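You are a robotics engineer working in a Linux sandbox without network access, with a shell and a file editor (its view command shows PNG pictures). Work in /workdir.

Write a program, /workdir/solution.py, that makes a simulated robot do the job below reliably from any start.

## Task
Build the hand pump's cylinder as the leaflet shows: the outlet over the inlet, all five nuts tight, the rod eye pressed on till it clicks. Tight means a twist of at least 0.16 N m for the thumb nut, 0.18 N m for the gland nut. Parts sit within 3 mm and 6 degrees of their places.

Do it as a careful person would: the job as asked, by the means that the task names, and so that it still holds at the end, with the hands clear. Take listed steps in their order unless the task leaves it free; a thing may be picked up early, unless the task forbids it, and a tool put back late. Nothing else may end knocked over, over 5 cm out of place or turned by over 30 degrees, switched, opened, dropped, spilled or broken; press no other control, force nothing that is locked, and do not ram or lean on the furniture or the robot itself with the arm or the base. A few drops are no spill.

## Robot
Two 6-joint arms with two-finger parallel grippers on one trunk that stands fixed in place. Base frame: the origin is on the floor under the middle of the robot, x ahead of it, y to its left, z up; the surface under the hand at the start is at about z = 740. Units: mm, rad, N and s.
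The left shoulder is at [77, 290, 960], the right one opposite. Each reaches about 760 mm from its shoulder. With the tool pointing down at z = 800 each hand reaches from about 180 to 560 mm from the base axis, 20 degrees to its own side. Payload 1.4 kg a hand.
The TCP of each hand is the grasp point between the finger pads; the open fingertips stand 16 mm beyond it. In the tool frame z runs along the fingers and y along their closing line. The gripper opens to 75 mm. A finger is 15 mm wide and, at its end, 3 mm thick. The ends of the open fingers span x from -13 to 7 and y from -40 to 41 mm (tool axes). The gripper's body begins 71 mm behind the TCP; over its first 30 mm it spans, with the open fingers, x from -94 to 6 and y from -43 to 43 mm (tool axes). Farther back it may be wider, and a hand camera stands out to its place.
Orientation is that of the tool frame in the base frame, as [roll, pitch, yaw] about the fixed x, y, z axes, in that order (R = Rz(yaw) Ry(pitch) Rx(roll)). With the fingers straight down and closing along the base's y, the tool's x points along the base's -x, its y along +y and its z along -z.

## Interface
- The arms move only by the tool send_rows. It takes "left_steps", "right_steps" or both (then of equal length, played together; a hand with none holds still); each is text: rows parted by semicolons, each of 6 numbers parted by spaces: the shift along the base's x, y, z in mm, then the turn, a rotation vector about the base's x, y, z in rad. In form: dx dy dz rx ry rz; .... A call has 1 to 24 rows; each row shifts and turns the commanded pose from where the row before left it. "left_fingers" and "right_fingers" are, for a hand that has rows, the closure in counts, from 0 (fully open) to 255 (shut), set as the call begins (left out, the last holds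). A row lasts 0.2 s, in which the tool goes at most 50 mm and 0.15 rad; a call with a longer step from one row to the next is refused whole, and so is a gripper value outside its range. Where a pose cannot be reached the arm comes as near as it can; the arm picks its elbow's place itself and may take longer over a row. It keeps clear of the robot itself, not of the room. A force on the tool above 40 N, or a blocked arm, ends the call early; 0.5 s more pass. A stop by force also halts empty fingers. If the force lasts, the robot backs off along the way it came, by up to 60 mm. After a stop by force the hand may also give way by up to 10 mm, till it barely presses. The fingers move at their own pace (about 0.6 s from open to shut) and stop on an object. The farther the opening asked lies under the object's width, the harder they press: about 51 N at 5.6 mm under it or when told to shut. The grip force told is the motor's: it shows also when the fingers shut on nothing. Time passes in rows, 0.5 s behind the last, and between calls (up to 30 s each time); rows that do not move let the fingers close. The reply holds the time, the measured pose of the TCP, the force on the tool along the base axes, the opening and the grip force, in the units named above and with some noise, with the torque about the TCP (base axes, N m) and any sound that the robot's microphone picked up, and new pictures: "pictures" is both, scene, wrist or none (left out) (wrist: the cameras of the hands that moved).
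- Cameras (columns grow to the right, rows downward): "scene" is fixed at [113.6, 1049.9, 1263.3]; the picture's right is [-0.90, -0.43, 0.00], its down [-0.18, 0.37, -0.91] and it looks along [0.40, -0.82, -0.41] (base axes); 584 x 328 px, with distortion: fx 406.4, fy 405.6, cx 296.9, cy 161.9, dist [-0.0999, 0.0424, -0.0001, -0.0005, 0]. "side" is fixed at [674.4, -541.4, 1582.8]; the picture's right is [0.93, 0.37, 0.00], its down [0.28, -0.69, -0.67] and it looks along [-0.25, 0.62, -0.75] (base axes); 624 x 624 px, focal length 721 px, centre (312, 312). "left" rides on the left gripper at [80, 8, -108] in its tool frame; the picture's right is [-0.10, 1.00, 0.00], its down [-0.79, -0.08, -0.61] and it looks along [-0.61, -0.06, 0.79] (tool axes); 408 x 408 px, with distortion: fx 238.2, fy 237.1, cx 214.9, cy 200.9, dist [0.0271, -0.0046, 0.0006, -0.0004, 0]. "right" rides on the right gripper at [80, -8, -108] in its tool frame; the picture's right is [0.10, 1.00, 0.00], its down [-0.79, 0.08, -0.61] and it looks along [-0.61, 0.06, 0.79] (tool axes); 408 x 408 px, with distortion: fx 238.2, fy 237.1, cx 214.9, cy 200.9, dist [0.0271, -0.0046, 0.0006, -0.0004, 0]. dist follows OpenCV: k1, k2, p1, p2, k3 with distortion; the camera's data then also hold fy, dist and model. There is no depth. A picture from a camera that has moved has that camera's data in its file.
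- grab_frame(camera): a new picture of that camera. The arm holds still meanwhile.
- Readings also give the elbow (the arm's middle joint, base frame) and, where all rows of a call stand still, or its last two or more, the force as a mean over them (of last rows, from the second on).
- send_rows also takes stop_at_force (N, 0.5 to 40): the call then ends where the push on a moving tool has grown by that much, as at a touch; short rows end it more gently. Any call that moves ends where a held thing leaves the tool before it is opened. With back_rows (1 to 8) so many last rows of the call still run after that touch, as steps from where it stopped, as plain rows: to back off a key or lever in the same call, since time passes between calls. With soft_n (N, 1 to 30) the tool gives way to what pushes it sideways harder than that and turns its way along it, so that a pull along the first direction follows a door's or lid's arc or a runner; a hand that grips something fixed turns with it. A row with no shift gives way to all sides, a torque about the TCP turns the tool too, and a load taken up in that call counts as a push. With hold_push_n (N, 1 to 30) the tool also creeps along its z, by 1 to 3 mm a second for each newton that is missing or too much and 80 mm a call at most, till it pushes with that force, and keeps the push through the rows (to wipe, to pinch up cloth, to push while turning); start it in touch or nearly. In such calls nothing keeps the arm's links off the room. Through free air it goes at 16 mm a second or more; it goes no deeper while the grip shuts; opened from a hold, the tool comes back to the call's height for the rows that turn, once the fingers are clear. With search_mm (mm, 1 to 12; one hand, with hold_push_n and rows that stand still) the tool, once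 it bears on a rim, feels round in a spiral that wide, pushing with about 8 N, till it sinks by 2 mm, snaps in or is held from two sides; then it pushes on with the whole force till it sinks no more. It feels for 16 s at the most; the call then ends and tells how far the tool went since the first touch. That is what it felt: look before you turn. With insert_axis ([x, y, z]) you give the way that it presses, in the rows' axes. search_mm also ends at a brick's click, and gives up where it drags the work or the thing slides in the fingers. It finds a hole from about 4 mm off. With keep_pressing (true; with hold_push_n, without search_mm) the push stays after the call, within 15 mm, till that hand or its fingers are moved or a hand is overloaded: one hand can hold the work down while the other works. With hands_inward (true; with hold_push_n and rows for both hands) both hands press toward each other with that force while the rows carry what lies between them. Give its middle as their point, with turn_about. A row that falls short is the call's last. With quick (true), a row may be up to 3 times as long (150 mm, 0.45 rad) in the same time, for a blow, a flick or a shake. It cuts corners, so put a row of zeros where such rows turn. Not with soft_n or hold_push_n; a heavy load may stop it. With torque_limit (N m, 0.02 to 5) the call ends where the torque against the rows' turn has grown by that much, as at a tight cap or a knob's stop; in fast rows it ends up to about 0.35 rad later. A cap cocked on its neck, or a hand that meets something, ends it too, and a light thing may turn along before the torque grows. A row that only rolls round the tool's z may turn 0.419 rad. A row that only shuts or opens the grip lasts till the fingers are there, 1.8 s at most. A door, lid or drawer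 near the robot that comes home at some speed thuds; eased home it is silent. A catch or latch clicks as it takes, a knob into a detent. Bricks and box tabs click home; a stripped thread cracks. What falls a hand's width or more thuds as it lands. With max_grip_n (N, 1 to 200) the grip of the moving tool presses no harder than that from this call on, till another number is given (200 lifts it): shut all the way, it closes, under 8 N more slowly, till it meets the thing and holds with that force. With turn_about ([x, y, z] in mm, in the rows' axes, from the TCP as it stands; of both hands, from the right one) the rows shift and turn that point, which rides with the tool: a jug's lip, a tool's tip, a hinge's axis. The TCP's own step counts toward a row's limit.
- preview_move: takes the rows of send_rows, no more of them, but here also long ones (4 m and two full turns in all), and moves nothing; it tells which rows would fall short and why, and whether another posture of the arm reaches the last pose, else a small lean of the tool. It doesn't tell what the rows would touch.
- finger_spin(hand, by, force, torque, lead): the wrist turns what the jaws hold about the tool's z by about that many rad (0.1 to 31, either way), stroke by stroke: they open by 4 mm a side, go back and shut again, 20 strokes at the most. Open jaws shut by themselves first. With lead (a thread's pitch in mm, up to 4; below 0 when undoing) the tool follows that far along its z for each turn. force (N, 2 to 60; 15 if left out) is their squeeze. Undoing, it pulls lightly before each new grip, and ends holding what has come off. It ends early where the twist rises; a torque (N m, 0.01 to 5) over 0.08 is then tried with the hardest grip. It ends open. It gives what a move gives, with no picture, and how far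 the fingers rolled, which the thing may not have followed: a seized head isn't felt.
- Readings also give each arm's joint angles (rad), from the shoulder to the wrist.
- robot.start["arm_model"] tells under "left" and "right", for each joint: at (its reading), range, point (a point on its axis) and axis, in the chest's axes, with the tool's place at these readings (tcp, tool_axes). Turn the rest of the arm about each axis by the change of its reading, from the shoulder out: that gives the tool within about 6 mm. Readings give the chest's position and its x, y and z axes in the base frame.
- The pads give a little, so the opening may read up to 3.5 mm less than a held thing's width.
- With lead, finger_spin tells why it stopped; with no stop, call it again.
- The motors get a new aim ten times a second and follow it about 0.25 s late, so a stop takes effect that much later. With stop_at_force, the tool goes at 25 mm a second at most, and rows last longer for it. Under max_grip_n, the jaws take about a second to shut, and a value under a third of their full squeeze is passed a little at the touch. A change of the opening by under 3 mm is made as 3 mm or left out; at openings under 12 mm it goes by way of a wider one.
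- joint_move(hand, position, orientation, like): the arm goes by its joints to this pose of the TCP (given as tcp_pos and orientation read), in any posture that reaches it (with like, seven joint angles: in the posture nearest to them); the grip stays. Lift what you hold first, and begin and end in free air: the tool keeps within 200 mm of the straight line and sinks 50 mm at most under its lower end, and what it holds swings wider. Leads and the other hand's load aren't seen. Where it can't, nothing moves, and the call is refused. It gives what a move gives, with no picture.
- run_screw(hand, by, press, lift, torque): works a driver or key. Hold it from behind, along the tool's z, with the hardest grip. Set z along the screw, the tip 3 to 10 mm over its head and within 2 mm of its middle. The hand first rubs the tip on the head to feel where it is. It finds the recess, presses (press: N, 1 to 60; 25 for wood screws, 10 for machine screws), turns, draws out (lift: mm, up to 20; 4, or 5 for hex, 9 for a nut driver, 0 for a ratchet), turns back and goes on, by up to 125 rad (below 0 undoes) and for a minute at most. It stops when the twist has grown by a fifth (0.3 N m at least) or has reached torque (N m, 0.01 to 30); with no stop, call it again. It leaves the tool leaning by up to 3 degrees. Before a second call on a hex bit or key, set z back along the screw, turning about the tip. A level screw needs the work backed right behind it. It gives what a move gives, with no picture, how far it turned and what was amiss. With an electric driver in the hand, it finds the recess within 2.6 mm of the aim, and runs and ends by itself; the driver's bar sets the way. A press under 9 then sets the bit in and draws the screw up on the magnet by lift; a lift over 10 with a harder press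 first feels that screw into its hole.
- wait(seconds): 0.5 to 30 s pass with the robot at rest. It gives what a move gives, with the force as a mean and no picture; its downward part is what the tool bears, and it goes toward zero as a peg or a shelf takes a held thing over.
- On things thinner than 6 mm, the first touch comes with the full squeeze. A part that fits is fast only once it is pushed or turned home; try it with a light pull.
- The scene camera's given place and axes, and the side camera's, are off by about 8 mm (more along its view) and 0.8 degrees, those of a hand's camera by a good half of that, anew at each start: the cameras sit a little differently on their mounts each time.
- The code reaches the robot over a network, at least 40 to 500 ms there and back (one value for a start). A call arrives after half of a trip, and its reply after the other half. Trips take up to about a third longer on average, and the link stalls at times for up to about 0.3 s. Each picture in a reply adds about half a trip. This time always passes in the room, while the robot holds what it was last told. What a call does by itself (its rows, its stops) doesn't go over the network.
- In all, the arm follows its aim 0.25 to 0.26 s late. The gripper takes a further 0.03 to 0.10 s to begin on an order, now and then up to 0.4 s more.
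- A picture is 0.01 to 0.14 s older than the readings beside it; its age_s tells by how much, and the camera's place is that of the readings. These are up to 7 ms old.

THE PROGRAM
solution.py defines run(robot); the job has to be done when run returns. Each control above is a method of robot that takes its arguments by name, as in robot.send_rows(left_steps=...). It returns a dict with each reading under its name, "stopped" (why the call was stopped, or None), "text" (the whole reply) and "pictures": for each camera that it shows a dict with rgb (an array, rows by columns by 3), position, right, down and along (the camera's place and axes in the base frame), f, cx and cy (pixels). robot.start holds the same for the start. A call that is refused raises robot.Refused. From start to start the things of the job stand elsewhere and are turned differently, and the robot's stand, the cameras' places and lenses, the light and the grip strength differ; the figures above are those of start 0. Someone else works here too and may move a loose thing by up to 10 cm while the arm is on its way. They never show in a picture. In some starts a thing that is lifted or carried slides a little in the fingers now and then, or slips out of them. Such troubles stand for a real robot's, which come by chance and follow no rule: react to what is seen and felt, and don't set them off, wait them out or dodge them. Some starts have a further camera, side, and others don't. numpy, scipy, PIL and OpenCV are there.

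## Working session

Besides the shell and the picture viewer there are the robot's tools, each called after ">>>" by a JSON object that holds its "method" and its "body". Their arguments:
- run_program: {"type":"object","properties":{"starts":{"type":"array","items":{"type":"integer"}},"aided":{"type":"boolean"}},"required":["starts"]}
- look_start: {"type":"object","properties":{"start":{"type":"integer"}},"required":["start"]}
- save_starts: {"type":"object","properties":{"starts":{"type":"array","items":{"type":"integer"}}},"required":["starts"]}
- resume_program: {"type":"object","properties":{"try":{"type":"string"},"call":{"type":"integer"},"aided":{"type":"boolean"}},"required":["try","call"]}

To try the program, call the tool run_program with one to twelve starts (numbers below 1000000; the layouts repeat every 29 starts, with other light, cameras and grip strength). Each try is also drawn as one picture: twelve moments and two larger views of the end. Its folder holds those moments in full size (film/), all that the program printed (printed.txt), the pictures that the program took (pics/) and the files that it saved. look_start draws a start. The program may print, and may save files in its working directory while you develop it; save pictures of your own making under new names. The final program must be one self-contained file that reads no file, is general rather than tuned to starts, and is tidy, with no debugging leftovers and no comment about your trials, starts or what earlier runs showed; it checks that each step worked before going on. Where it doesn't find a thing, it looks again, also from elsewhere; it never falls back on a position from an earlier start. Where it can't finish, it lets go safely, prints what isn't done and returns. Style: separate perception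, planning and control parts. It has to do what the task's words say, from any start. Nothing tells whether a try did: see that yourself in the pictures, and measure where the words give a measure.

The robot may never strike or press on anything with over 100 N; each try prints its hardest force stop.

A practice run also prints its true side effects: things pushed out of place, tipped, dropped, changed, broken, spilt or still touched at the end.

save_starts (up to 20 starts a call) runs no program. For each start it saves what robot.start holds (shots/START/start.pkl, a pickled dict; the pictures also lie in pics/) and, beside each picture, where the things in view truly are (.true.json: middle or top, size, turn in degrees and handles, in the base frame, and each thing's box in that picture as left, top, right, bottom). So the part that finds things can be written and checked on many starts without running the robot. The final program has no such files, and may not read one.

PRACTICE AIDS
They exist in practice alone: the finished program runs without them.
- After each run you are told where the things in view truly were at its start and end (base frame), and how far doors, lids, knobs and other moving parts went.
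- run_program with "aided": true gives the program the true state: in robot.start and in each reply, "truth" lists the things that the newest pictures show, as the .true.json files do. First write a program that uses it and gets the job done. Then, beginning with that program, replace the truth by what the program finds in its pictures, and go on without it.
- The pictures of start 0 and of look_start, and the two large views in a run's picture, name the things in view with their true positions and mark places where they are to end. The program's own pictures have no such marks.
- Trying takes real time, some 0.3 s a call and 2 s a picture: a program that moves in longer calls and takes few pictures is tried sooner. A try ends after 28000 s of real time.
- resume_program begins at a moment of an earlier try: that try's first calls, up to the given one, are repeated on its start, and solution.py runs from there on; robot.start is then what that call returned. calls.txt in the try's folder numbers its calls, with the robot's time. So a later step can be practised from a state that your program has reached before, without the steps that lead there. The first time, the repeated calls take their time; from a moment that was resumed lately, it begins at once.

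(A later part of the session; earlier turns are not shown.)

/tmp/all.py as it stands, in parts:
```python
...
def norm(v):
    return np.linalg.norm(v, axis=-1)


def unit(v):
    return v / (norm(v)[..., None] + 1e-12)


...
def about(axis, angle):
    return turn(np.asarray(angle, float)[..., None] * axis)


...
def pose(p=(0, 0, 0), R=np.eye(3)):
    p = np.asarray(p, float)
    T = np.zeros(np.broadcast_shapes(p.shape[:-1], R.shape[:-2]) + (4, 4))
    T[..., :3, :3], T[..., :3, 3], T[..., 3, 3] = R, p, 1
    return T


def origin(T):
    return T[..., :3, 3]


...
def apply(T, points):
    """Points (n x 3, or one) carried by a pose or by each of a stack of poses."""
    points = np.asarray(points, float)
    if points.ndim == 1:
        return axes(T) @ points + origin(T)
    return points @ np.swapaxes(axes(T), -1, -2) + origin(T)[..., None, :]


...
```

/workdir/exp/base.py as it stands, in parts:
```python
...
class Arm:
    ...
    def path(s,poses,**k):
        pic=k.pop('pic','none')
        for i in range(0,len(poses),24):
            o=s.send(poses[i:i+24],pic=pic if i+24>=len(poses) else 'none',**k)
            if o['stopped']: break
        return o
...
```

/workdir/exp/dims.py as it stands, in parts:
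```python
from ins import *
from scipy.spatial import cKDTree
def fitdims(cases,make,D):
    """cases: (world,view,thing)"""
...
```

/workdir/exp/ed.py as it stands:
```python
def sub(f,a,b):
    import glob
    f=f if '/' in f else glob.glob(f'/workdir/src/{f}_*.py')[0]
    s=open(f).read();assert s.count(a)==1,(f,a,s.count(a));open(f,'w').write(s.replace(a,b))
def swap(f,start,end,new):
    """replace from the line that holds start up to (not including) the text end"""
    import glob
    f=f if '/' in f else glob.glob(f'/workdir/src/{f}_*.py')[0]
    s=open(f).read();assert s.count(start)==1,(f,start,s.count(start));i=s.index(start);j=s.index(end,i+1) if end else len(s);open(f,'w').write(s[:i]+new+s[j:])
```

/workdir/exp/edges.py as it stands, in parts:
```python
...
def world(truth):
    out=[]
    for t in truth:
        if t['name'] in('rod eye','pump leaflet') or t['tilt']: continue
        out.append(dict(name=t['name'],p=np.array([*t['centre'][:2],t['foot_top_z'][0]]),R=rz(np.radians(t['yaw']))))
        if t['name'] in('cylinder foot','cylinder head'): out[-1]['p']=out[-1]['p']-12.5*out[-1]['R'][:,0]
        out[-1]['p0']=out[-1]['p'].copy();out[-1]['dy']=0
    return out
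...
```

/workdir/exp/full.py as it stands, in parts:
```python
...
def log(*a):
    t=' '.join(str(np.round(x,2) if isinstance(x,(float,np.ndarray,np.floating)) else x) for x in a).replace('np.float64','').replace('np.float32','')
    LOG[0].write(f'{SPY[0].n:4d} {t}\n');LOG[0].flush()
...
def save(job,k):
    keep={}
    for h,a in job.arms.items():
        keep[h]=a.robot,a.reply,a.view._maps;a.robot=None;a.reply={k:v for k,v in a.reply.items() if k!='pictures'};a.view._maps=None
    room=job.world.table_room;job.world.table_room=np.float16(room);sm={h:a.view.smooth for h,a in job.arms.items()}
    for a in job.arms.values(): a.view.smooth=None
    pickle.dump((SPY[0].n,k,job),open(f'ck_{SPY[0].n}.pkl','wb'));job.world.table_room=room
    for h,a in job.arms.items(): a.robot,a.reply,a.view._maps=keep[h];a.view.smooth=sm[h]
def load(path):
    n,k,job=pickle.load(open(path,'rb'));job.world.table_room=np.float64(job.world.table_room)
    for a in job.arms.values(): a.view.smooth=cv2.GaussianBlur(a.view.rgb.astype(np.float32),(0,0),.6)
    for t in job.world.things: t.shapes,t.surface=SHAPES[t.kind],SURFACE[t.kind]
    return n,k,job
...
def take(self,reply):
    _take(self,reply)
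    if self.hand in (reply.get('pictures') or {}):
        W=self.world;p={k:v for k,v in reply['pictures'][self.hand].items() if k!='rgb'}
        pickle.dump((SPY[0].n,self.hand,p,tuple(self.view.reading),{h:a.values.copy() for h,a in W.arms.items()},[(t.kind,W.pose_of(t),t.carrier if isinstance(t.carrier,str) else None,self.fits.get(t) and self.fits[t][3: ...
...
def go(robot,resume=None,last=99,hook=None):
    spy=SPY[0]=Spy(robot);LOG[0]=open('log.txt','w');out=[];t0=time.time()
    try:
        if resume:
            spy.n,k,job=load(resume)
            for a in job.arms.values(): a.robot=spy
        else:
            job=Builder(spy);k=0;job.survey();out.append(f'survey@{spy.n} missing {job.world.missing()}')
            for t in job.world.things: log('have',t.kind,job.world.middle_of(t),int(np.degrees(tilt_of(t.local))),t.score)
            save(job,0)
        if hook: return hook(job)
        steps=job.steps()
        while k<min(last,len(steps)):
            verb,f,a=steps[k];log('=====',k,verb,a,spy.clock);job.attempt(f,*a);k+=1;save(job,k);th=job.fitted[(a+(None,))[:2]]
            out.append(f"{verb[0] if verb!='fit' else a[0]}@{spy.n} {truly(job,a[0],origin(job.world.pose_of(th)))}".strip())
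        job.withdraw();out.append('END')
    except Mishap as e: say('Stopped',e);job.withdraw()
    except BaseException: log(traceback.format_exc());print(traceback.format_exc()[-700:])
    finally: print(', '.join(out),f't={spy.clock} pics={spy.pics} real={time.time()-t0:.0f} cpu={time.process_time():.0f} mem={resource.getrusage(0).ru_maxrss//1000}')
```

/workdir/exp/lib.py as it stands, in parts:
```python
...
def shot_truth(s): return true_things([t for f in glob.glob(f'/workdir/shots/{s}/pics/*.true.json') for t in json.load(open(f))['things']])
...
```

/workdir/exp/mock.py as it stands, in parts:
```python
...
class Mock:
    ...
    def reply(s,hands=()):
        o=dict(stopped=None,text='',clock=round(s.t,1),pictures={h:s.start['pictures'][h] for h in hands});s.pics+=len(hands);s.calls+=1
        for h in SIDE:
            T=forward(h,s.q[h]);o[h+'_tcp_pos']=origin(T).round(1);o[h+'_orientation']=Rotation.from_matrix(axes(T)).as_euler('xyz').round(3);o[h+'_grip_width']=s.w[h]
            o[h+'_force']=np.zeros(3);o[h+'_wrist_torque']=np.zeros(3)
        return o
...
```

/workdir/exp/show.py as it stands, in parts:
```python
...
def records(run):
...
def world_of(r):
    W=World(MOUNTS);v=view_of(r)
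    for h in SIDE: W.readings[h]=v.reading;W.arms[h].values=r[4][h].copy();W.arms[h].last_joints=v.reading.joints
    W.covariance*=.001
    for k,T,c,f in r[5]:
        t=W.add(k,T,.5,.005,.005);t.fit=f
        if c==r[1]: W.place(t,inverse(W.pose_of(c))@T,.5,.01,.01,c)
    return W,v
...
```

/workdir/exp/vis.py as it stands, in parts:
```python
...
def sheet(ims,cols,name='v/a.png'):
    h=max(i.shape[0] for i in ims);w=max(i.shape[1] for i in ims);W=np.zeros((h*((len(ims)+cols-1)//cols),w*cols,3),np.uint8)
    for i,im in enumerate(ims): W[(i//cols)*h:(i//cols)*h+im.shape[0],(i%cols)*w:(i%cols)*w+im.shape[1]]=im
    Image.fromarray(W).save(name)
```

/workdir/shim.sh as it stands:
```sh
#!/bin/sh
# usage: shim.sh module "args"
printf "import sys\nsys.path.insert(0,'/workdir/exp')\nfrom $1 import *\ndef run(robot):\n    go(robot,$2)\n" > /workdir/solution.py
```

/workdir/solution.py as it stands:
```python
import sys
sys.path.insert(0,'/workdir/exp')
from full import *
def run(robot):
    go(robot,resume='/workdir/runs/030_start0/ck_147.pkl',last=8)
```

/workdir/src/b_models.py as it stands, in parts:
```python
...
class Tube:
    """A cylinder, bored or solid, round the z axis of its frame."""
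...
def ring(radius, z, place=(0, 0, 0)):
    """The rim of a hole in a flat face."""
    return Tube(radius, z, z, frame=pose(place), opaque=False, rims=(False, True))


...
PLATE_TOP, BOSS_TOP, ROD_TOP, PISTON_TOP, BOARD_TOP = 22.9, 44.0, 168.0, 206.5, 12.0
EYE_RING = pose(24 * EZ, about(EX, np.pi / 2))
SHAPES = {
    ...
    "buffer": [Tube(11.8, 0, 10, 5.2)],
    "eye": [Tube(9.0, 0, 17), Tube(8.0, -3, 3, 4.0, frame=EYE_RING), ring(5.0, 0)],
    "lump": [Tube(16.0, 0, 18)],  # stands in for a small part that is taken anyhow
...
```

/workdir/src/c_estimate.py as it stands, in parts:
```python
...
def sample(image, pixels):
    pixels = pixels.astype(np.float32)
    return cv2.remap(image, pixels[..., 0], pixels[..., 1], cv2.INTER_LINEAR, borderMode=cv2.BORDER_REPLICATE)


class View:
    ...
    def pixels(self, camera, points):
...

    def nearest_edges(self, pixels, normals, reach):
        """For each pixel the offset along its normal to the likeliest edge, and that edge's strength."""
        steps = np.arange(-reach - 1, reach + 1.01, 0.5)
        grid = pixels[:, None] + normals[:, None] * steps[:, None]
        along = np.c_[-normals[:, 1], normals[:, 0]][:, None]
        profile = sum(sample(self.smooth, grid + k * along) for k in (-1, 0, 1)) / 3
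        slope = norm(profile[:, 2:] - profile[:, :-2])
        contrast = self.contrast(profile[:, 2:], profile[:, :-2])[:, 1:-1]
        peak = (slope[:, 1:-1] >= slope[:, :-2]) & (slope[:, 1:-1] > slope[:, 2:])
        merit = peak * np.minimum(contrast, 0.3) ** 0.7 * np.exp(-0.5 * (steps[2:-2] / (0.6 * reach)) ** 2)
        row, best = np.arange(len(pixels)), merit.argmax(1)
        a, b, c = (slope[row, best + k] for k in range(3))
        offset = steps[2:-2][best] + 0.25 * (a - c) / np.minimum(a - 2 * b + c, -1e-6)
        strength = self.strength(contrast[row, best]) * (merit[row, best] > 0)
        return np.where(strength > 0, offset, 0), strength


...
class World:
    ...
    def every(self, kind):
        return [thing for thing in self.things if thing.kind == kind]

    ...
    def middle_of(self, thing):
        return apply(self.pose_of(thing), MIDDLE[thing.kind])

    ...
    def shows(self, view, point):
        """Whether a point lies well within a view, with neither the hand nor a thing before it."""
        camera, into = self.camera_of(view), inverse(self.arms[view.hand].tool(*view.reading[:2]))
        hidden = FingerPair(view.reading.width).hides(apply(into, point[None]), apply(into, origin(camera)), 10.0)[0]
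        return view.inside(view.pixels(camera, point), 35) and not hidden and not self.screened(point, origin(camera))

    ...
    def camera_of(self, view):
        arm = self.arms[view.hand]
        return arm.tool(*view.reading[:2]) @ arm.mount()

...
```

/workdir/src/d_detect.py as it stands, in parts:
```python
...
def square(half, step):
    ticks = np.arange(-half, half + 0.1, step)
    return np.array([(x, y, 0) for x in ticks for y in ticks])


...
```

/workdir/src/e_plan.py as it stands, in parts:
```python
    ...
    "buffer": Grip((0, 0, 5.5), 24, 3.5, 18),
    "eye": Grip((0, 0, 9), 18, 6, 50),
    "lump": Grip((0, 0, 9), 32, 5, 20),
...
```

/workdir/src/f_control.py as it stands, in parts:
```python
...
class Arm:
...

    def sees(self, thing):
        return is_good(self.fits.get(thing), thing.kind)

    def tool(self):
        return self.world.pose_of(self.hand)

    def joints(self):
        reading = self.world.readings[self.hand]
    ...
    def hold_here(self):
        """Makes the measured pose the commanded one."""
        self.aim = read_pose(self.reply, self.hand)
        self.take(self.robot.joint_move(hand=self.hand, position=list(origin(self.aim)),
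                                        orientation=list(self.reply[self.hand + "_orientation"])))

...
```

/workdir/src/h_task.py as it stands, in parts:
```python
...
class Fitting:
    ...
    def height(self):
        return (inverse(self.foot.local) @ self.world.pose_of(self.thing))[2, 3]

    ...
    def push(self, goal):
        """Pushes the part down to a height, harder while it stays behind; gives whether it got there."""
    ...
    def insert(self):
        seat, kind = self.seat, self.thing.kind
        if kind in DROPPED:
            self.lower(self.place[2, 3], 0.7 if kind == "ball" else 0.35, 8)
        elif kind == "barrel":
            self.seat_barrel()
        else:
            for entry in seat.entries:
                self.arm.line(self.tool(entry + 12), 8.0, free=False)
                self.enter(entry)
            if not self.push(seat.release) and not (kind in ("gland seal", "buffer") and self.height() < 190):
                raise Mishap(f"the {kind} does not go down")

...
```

View /workdir/v/a.png

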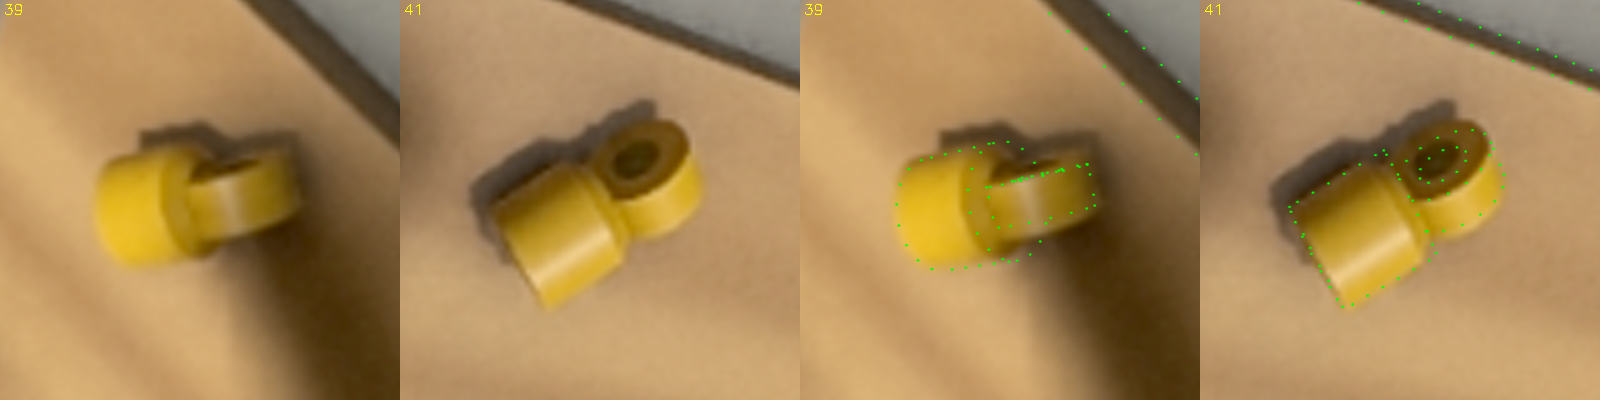

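```bash
cd /workdir/exp; export OMP_NUM_THREADS=1; sed -i 's/^from ins import \*/from show import */' dims.py; cat > /tmp/t.py <<'E'
import sys;sys.path.insert(0,'/workdir/exp')
from dims import *
R=records('030');cases=[]
last=[r for r in R if r[0]<=90][-1]
for r in R:
    if r[0]>90: break
    W,v=world_of(r[:5]+(last[5],)+r[6:]);t=W.the('eye')
    if W.shows(v,W.middle_of(t)) and norm(origin(W.camera_of(v))-W.middle_of(t))<260: cases.append((W,v,t));print(r[0],norm(origin(W.camera_of(v))-W.middle_of(t)))
def eye(D): return [Tube(D['r'],0,D['h']),Tube(D['R'],-D['t'],D['t'],D['b'],frame=pose(D['z']*EZ,about(EX,np.pi/2)))]
fitdims(cases,eye,dict(r=9,h=16,R=7.5,t=4.5,b=3.5,z=24))
print([ (t['size'],t.get('tilt')) for s in range(12) for k,P,t in shot_truth(s) if k=='eye'])
E
python3 /tmp/t.py
```

```text
38 245.02827778248619
39 204.07510258083832
41 201.9323801010135
48 170.55855525137127
67 187.1328191231725
68 215.51444129555864
{'r': '9.00±0.06', 'h': '13.98±0.14', 'R': '8.17±0.12', 't': '4.39±0.06', 'b': '3.81±0.20', 'z': '23.23±0.19'} [0.7  0.71 0.77 0.79 0.71 0.69]
[([18.0, 18.0, 32.0], 90), ([18.0, 18.0, 32.0], 90), ([18.0, 18.0, 32.0], 90), ([18.0, 18.0, 32.0], 90), ([18.0, 18.0, 32.0], 90), ([18.0, 18.0, 32.0], 62), ([18.0, 18.0, 32.0], 90), ([18.0, 18.0, 32.0], 90), ([18.0, 18.0, 32.0], 90), ([18.0, 18.0, 32.0], 90), ([18.0, 18.0, 32.0], 90), ([18.0, 18.0, 32.0], 90)]
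```

```bash
cd /workdir/exp; export OMP_NUM_THREADS=1; cat > /tmp/e.py <<'E'
import sys;sys.path.insert(0,'/workdir/exp')
from ed import *
sub('b','EYE_RING = pose(24 * EZ,','EYE_RING = pose(23.6 * EZ,')
sub('b','[Tube(9.0, 0, 17), Tube(8.0, -3, 3, 4.0, frame=EYE_RING), ring(5.0, 0)]','[Tube(9.0, 0, 14.3), Tube(8.1, -4.4, 4.4, 3.8, frame=EYE_RING), ring(5.0, 0)]')
sub('e','"eye": Grip((0, 0, 9), 18, 6, 50)','"eye": Grip((0, 0, 8.5), 18, 6, 50)')
E
python3 /tmp/e.py; cat > /tmp/t.py <<'E'
import sys;sys.path.insert(0,'/workdir/exp')
from show import *
R=records('030');ims=[]
for r in R:
    W,v=world_of(r)
    if not W.every('foot'): continue
    F=W.the('foot').local;p=apply(F,44*EZ);cam=W.camera_of(v);ray=origin(cam)-p
    if norm(ray)<330 and unit(ray)[2]>.7 and W.shows(v,p):
        u=v.pixels(cam,p).astype(int);h=int(26*238/norm(ray));im=cv2.resize(v.rgb[max(0,u[1]-h):u[1]+h,max(0,u[0]-h):u[0]+h],(160,160),interpolation=cv2.INTER_CUBIC)
        cv2.putText(im,f'{r[0]} {np.degrees(np.arccos(unit(ray)[2])):.0f} {norm(ray):.0f}',(3,14),0,.45,(255,255,0));ims.append(im)
sheet(ims,9)
E
python3 /tmp/t.py
```

```text
(no output)
```

View /workdir/v/a.png

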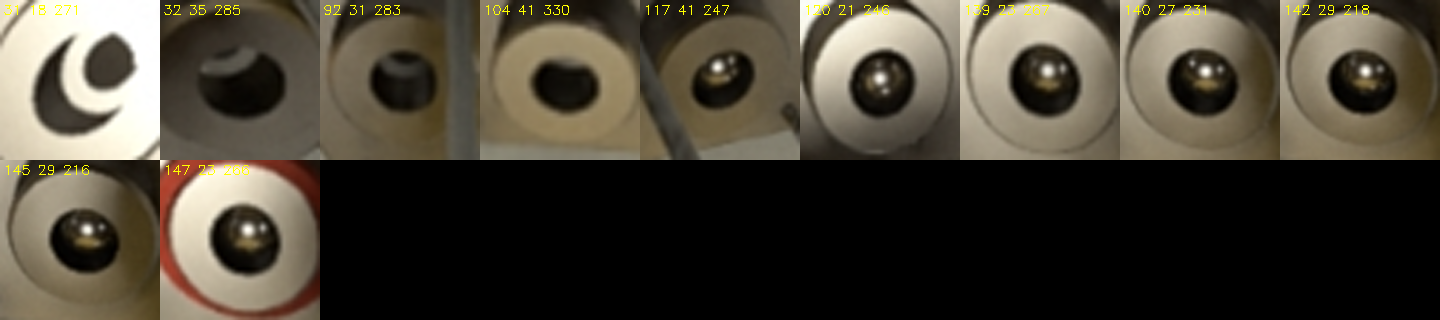

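```bash
cd /workdir/exp; export OMP_NUM_THREADS=1; cat > /tmp/e.py <<'E'
import sys;sys.path.insert(0,'/workdir/exp')
from ed import *
sub('c','''    def nearest_edges(self''','''    def glint(self, pixels):
        """How clearly a small round highlight lies on one of these pixels."""
        grey = np.log(self.smooth.mean(2) + 25)
        xx, xy, yy = (ndimage.gaussian_filter(grey, 1.5, order) for order in ((0, 2), (1, 1), (2, 0)))
        return sample(-(xx + yy) / 2 - np.hypot((xx - yy) / 2, xy), pixels[None]).max()

    def nearest_edges(self''')
E
python3 /tmp/e.py; cat > /tmp/t.py <<'E'
import sys;sys.path.insert(0,'/workdir/exp')
from show import *
R=records('030');ims=[]
for r in R:
    W,v=world_of(r)
    if not W.every('foot'): continue
    F=W.the('foot').local;p=apply(F,44*EZ);cam=W.camera_of(v);ray=origin(cam)-p
    if norm(ray)<330 and unit(ray)[2]>.7 and W.shows(v,p): print(r[0],round(float(v.glint(v.pixels(cam,apply(F,square(4,.5)+40*EZ)))),3),end='; ')
E
python3 /tmp/t.py
```

```text
31 0.024; 32 0.028; 92 0.017; 104 -0.003; 117 0.102; 120 0.124; 139 0.117; 140 0.116; 142 0.121; 145 0.116; 147 0.118; 
```

```bash
cd /workdir; cat > /tmp/e.py <<'E'
import sys;sys.path.insert(0,'/workdir/exp')
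from ed import *
sub('f','''    def sees(self, thing):
''','''    def sees(self, thing):
        """Whether the last picture shows a thing; of the ball in its seat there is only the glint."""
        if thing.kind == "ball" and isinstance(thing.carrier, Thing):
            top = apply(thing.carrier.local, square(4, 0.5) + 40 * EZ)
            return self.world.shows(self.view, top.mean(0)) and self.view.glint(
                self.view.pixels(self.world.camera_of(self.view), top)) > 0.05
''')
E
python3 /tmp/e.py; ./shim.sh full "resume='/workdir/runs/031_start0/ck_323.pkl',last=99"
```

```text
(no output)
```

>>> {"method": "resume_program", "body": {"try": "031_start0", "call": 323, "aided": true}}

```text
start 0: the program ran to its end; ended at 1567 s after 165 calls; force stops 0; side effects: pump barrel on the floor; pump piston on the floor; picture: runs/032_start0/film.png
truly, at the start (base frame, mm): valve ball middle [638.0, 112.0, 749.0], turned -70.0 degrees; barrel seal middle [531.0, -42.0, 762.0], turned 0.0 degrees; clear barrel middle [494.0, 402.0, 797.0], turned -146.0 degrees; pump piston middle [616.0, 47.0, 821.0], turned -174.0 degrees; valve disc middle [532.0, -127.0, 762.0], turned 0.0 degrees; cylinder head middle [338.0, 382.0, 757.0], turned 146.0 degrees; gland seal middle [471.0, -27.0, 762.0], turned 0.0 degrees; rubber buffer middle [706.0, -151.0, 745.0], turned 75.0 degrees; thumb nut middle [353.0, -60.0, 747.0], turned -4.0 degrees; thumb nut middle [345.0, -239.0, 747.0], turned -176.0 degrees; thumb nut middle [482.0, -219.0, 759.0], turned 160.0 degrees; thumb nut middle [357.0, 100.0, 747.0], turned -175.0 degrees; gland nut middle [415.0, -265.0, 748.0], turned 58.0 degrees; rod eye middle [401.0, -175.0, 761.0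], turned 140.0 degrees; cylinder foot middle [494.0, 121.0, 824.0], turned -90.0 degrees; parts board middle [472.0, -112.0, 752.0], turned -90.0 degrees
truly, at the end (base frame, mm): valve ball middle [402.0, 189.0, 772.0], turned -112.0 degrees; barrel seal middle [402.0, 190.0, 765.0], turned 79.0 degrees; clear barrel middle [479.0, 87.0, 27.0], turned -77.0 degrees; pump piston middle [-35.0, 487.0, 15.0], turned -20.0 degrees; valve disc middle [398.0, 190.0, 786.0], turned 26.0 degrees; cylinder head middle [402.0, 177.0, 806.0], turned -92.0 degrees; gland seal middle [471.0, -27.0, 762.0], turned 0.0 degrees; rubber buffer middle [706.0, -151.0, 745.0], turned 75.0 degrees; thumb nut middle [343.0, -20.0, 747.0], turned 33.0 degrees; thumb nut middle [345.0, -239.0, 747.0], turned -176.0 degrees; thumb nut middle [482.0, -219.0, 759.0], turned 160.0 degrees; thumb nut middle [435.0, 155.0, 903.0], turned 117.0 degrees; gland nut middle [415.0, -265.0, 748.0], turned 58.0 degrees; rod eye middle [400.0, -176.0, 761.0], turned -130.0 degrees; cylinder foot middle [401.0, 178.0, 824.0], turned -92.0 degrees; parts board middle [473.0, -112.0, 752.0], turned -90.0 degrees
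[333] the thumb nut cannot be reached as it seemed.
[359] the thumb nut cannot be reached as it seemed.
[377] the thumb nut cannot be reached as it seemed.
[396] the thumb nut cannot be reached as it seemed.
[414] the thumb nut cannot be reached as it seemed.
[432] the thumb nut cannot be reached as it seemed.
[451] the thumb nut cannot be reached as it seemed.
[469] the thumb nut cannot be reached as it seemed.
[487] the thumb nut cannot be reached as it seemed.
[487] Stopped a step failed too often
 t=1567.4 pics=54 real=429 cpu=60 mem=241
```

View /workdir/runs/032_start0/film.png

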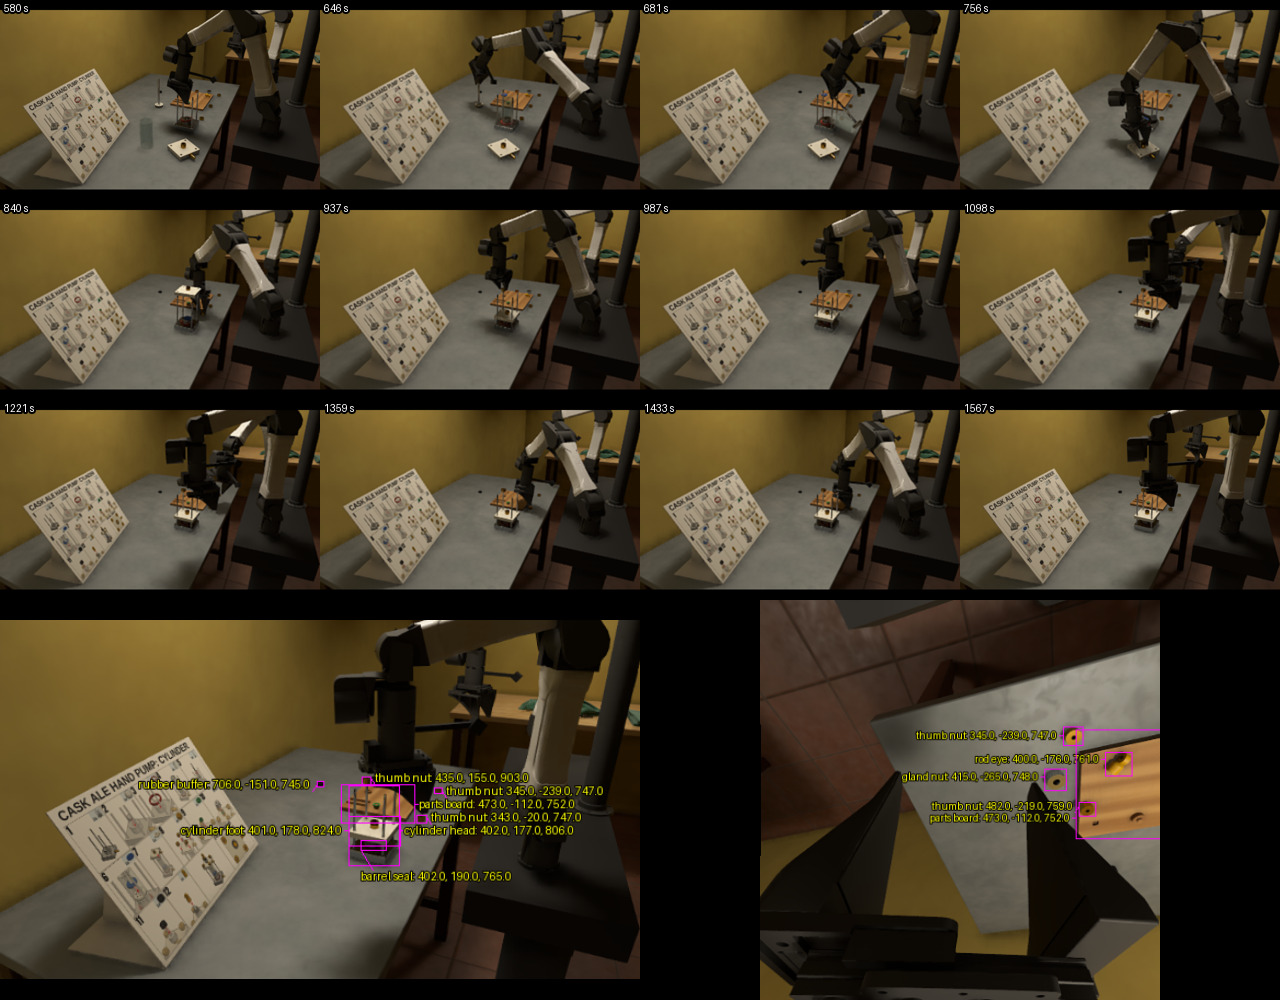

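```bash
cd /workdir; head -40 runs/032_start0/log.txt | cut -c1-170; wc -l runs/03[012]_start0/calls.txt; sed -n '146,152p' runs/031_start0/calls.txt | cut -c1-150;  sed -n '146,152p;322,326p' runs/032_start0/calls.txt | cut -c1-150
```

```text
 323 ===== 8 fit ('thumb nut', 2) 0
 323 move thumb nut left [ 2.53 10.    0.67] from [349.47 -59.87 739.86] 0 to None
 324   hover thumb nut ((0.75), (0.1), 56)
 326     miss [ 4.64  8.38 -0.02]
 329     miss [ 4.72  5.75 -0.51]
 332     miss [ 3.18  6.17 -1.33]
 333 !! the thumb nut cannot be reached as it seemed.
 340   spot [346. -54. 752.] [('thumb nut', (0.73), 1), ('thumb nut', (0.4), 89), ('thumb nut', (0.36), 164)]
 344   spot [526. -54. 752.] [('gland nut', (0.18), 147), ('thumb nut', (0.02), 89), ('gland nut', (0.01), 99)]
 346   spot [ 530. -126.  752.] [('thumb nut', (0.16), 178), ('thumb nut', (0.1), 9), ('thumb nut', (0.07), 94)]
 346   spot [544. -28. 752.] [('gland nut', (0.13), 61), ('gland nut', (0.09), 146), ('gland nut', (0.08), 135)]
 346   spot [508. -28. 752.] [('gland nut', (0.12), 89), ('gland nut', (0.06), 5), ('gland nut', (0.03), 166)]
 348   spot [ 348. -238.  752.] [('thumb nut', (0.73), 1), ('thumb nut', (0.36), 176), ('thumb nut', (0.29), 92)]
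 348 move thumb nut left [ 2.52 10.    0.66] from [348.83 -55.37 740.08] 0 to None
 350   hover thumb nut ((0.76), (0.1), 57)
 352     miss [4.96 7.71 0.15]
 355     miss [ 2.78  7.02 -0.18]
 358     miss [ 3.47  7.25 -0.16]
 359 !! the thumb nut cannot be reached as it seemed.
 366   spot [344. -50. 752.] [('thumb nut', (0.73), 0), ('thumb nut', (0.53), 179), ('thumb nut', (0.42), 73)]
 366 move thumb nut left [ 2.39 10.    0.52] from [347.53 -50.06 740.07] 0 to None
 368   hover thumb nut ((0.75), (0.4), 57)
 370     miss [3.29 7.91 0.28]
 373     miss [ 2.24  8.48 -1.47]
 376     miss [4.21 6.02 1.25]
 377 !! the thumb nut cannot be reached as it seemed.
 384   spot [344. -44. 752.] [('thumb nut', (0.73), 1), ('thumb nut', (0.53), 178), ('thumb nut', (0.39), 89)]
 384 move thumb nut left [ 2.35 10.    0.48] from [346.36 -44.22 740.06] 0 to None
 387   hover thumb nut ((0.77), (0.4), 57)
 389     miss [ 4.59  9.09 -0.83]
 392     miss [3.81 6.73 0.58]
 395     miss [ 2.98  7.47 -0.66]
 396 !! the thumb nut cannot be reached as it seemed.
 403   spot [342. -38. 752.] [('thumb nut', (0.74), 1), ('thumb nut', (0.53), 177), ('thumb nut', (0.39), 88)]
 403 move thumb nut left [ 2.31 10.    0.45] from [345.03 -41.31 740.08] 0 to None
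 405   hover thumb nut ((0.81), (0.4), 57)
 407     miss [ 4.55  7.73 -0.25]
 410     miss [2.62 6.79 0.55]
 413     miss [ 2.2   6.86 -0.74]
 414 !! the thumb nut cannot be reached as it seemed.
  148 runs/030_start0/calls.txt
  325 runs/031_start0/calls.txt
  488 runs/032_start0/calls.txt
  961 total
146 580.1 s send_rows
147 582.9 s send_rows
148 586.2 s send_rows
149 588.2 s send_rows
150 589.9 s send_rows
151 591.4 s send_rows
152 593.4 s send_rows
146 580.1 s send_rows
147 582.9 s send_rows
148 586.2 s send_rows
149 588.2 s send_rows
150 589.9 s send_rows
151 591.4 s send_rows
152 593.4 s send_rows
322 1012.1 s send_rows
323 1014.4 s send_rows
324 1020.6 s send_rows
325 1022.7 s send_rows
326 1024.6 s send_rows
```

```bash
cd /workdir; ls runs/032_start0 | head -20; ls runs/032_start0/pics | head -8; grep -n "resume\|aim" exp/dev.py exp/ins.py | cut -c1-220 | head -20; cat > /tmp/t.py <<'E'
import sys;sys.path.insert(0,'/workdir/exp')
from full import *
for p in ['030_start0/ck_90','030_start0/ck_120','030_start0/ck_147','031_start0/ck_172','031_start0/ck_196','031_start0/ck_257','031_start0/ck_323']:
    n,k,j=load('/workdir/runs/'+p+'.pkl');a=j.arms['left'];print(p,a.lead.mean(0)*1e3,np.ptp(a.lead,axis=0)*500,a.lag*1e3,a.reply['left_tcp_pos'],a.reply['clock'])
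print(a.reply['text'][:1500])
E
python3 /tmp/t.py; cat runs/032_start0/pics/$(ls runs/032_start0/pics | grep json | head -1) | tr -d ' \n' | cut -c1-400
```

```text
calls.txt
film
film.png
log.txt
pics
printed.txt
solution.py
views.pkl
374_left.json
374_left.png
375_left.json
375_left.png
385_left.json
385_left.png
388_left.json
388_left.png
exp/dev.py:56:    r=a.reply;o=a.robot.joint_move(hand=a.hand,position=list(r[a.hand+'_tcp_pos']),orientation=list(r[a.hand+'_orientation']));a.aim=read_pose(r,a.hand);a.take(o)
030_start0/ck_90 [-0.8  -1.51  0.59 -2.03  0.58  0.15] [ 6.09 19.17 14.21 11.99 13.11 13.48] [ -4.58 -21.18  17.07   9.07  12.47  16.06] [250.3, 377.7, 973.1] 403.1
030_start0/ck_120 [-1.15 -1.34 -2.58 -1.01  0.1  -1.94] [ 6.54 20.4  11.96 11.68 13.37 12.86] [  6.97  18.43 -13.32  14.23  13.33   8.71] [430.4, 182.3, 909.8] 508.4
030_start0/ck_147 [-0.38  0.38 -4.92  1.9   0.79 -1.16] [ 6.59 20.42  9.94  9.8  14.06 13.23] [  7.52 -20.6  -19.24   9.72  13.91  12.39] [395.3, 210.2, 944.4] 582.9
031_start0/ck_172 [-0.51 -5.76 -3.35 -2.42  0.29 -1.85] [ 5.64 18.   16.67 16.48 12.52 13.01] [ -2.67 -22.23 -16.68  11.84  -9.24 -10.28] [401.8, 185.3, 948.9] 637.9
031_start0/ck_196 [ 0.12 -7.74 -2.42 -7.78  1.47 -0.73] [ 5.49 16.16 14.41 18.64 11.79 13.27] [  4.62 -11.3  -22.65  15.72  -6.6    8.41] [394.1, 183.0, 990.8] 687.0
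031_start0/ck_257 [ 0.28 -8.81 -2.71 -3.79 -5.06  0.2 ] [ 5.71 17.08 10.67 12.1   4.36 13.05] [ -4.79 -19.38 -18.59   8.62  -1.49  -5.86] [400.4, 192.3, 981.9] 815.2
031_start0/ck_323 [-0.22 -2.69 -3.96  1.56  2.9  -0.06] [ 6.67 23.81 10.15  9.13 13.21 13.99] [ -6.41 -30.47  -7.52   3.35  -9.93 -11.65] [434.9, 149.2, 971.8] 1010.9
clock: 1010.9
left_tcp_pos: [434.9, 149.2, 971.8]
left_orientation: [3.073, -0.037, 0.782]
left_force: [0.1, 0.3, -2.4]
left_wrist_torque: [-0.01, -0.04, 0.01]
left_grip_width: 31.1
left_gripper_force: 0.0
left_joint angles: [0.494, 0.382, 0.0, 1.41, 1.272, 1.587, -1.868]
left_elbow: [164.2, 244.1, 1205.1]
right_tcp_pos: [248.9, -368.2, 971.7]
right_orientation: [-3.113, -0.03, 2.756]
right_force: [1.1, 0.1, 0.3]
right_wrist_torque: [0.01, 0.0, 0.03]
right_grip_width: 15.1
right_gripper_force: 0.0
right_joint angles: [-0.335, -0.075, 0.0, 1.936, 1.311, 1.597, 0.051]
right_elbow: [60.1, -299.9, 1223.0]
left joints allow a turn about the tool's z of: [0.175, -4.014]
chest position: [-0.0, -0.0, 960.0]
chest axes: [[1.0, 0.0, 0.0], [0.0, 1.0, 0.0], [0.0, 0.0, 1.0]]
{"position":[473.7,225.4,1091.7],"right":[0.8236,-0.561,0.0835],"down":[-0.5085,-0.665,0.5469],"along":[-0.2512,-0.493,-0.833],"f":238.2,"cx":214.9,"cy":200.9,"fy":237.1,"dist":[0.0271,-0.0046,0.0006,-0.0004,0],"model":"radial","age_s":0.038}
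```

```bash
cd /workdir; paste runs/031_start0/calls.txt runs/032_start0/calls.txt | awk '{d=$6-$2; if (NR>140 && NR<325 && (d-p>0.25||p-d>0.25)) print $1,$2,d; p=d}' | head; ls runs/032_start0/film; python3 -c "
from PIL import Image;import glob
f=sorted(glob.glob('/workdir/runs/032_start0/film/*'));ims=[Image.open(x) for x in f[:3]];print(ims[0].size)
w,h=ims[0].size
W=Image.new('RGB',(1500,500))
for i,im in enumerate(ims): W.paste(im.crop((int(w*.45),int(h*.3),int(w*.75),int(h*.3+w*.3))).resize((500,500),Image.BICUBIC),(500*i,0))
W.save('/workdir/v/a.png')"
```

```text
171 635.4 0.7
265 836.1 1.9
295 907.8 2
313 976.6 2.5
315 984.1 2.7
321 1007.0 3.5
00_580s.png
01_646s.png
02_681s.png
03_756s.png
04_840s.png
05_937s.png
06_987s.png
07_1098s.png
08_1221s.png
09_1359s.png
10_1433s.png
11_1567s.png
(640, 400)
```

View /workdir/v/a.png

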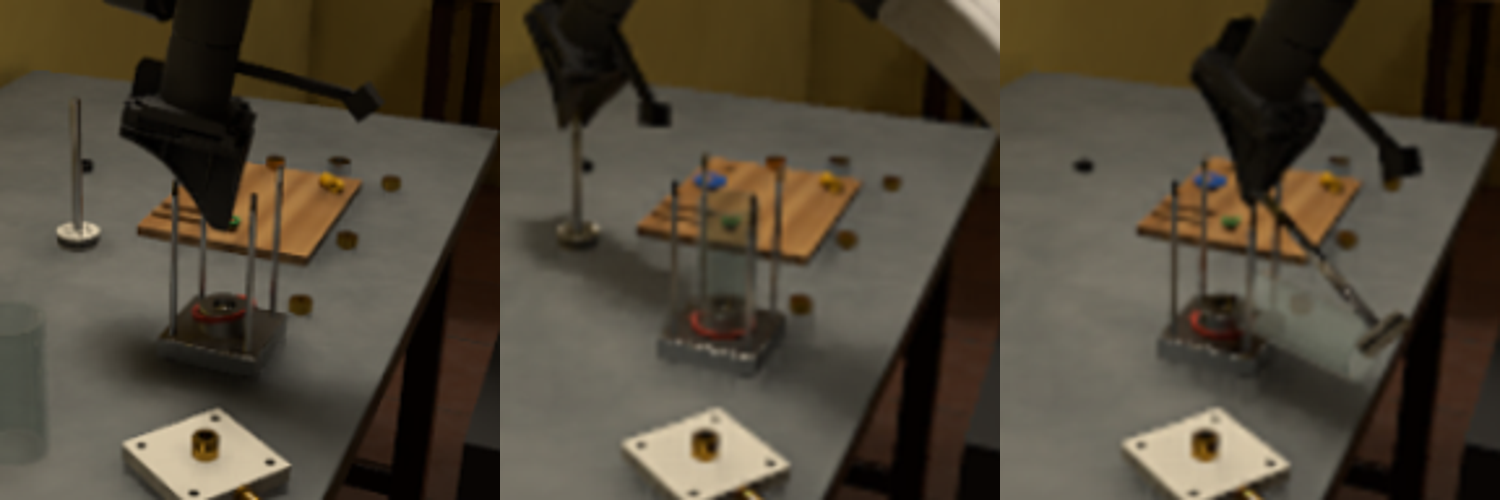

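```bash
cd /workdir; cat > /tmp/e.py <<'E'
import sys;sys.path.insert(0,'/workdir/exp')
from ed import *
sub('h','''            if not self.push(seat.release) and not (kind in ("gland seal", "buffer") and self.height() < 190):
''','''            if kind == "eye":
                self.push(seat.release - 5)
                log("  heard", self.arm.heard[-60:])
            elif not self.push(seat.release) and not (kind in ("gland seal", "buffer") and self.height() < 190):
''')
sub('/workdir/exp/full.py','''            for a in job.arms.values(): a.robot=spy
''','''            for a in job.arms.values(): a.robot=spy
            a=job.arms['left'];a.take({k:v for k,v in robot.start.items() if k!='pictures'});a.hold_here()
''')
E
python3 /tmp/e.py; ./shim.sh full "last=99"; cat /sys/fs/cgroup/memory.max; cat > /tmp/mon.sh <<'E'
while true; do echo $(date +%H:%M) $(ps -eo rss,cmd | grep -v grep | grep -c -i python) $(ps -eo rss | awk '{s+=$1} END {print int(s/1000)}'); sleep 60; done
E
nohup sh /tmp/mon.sh > /tmp/mon.txt 2>&1 &
```

```text
cat: /sys/fs/cgroup/memory.max: No such file or directory
```

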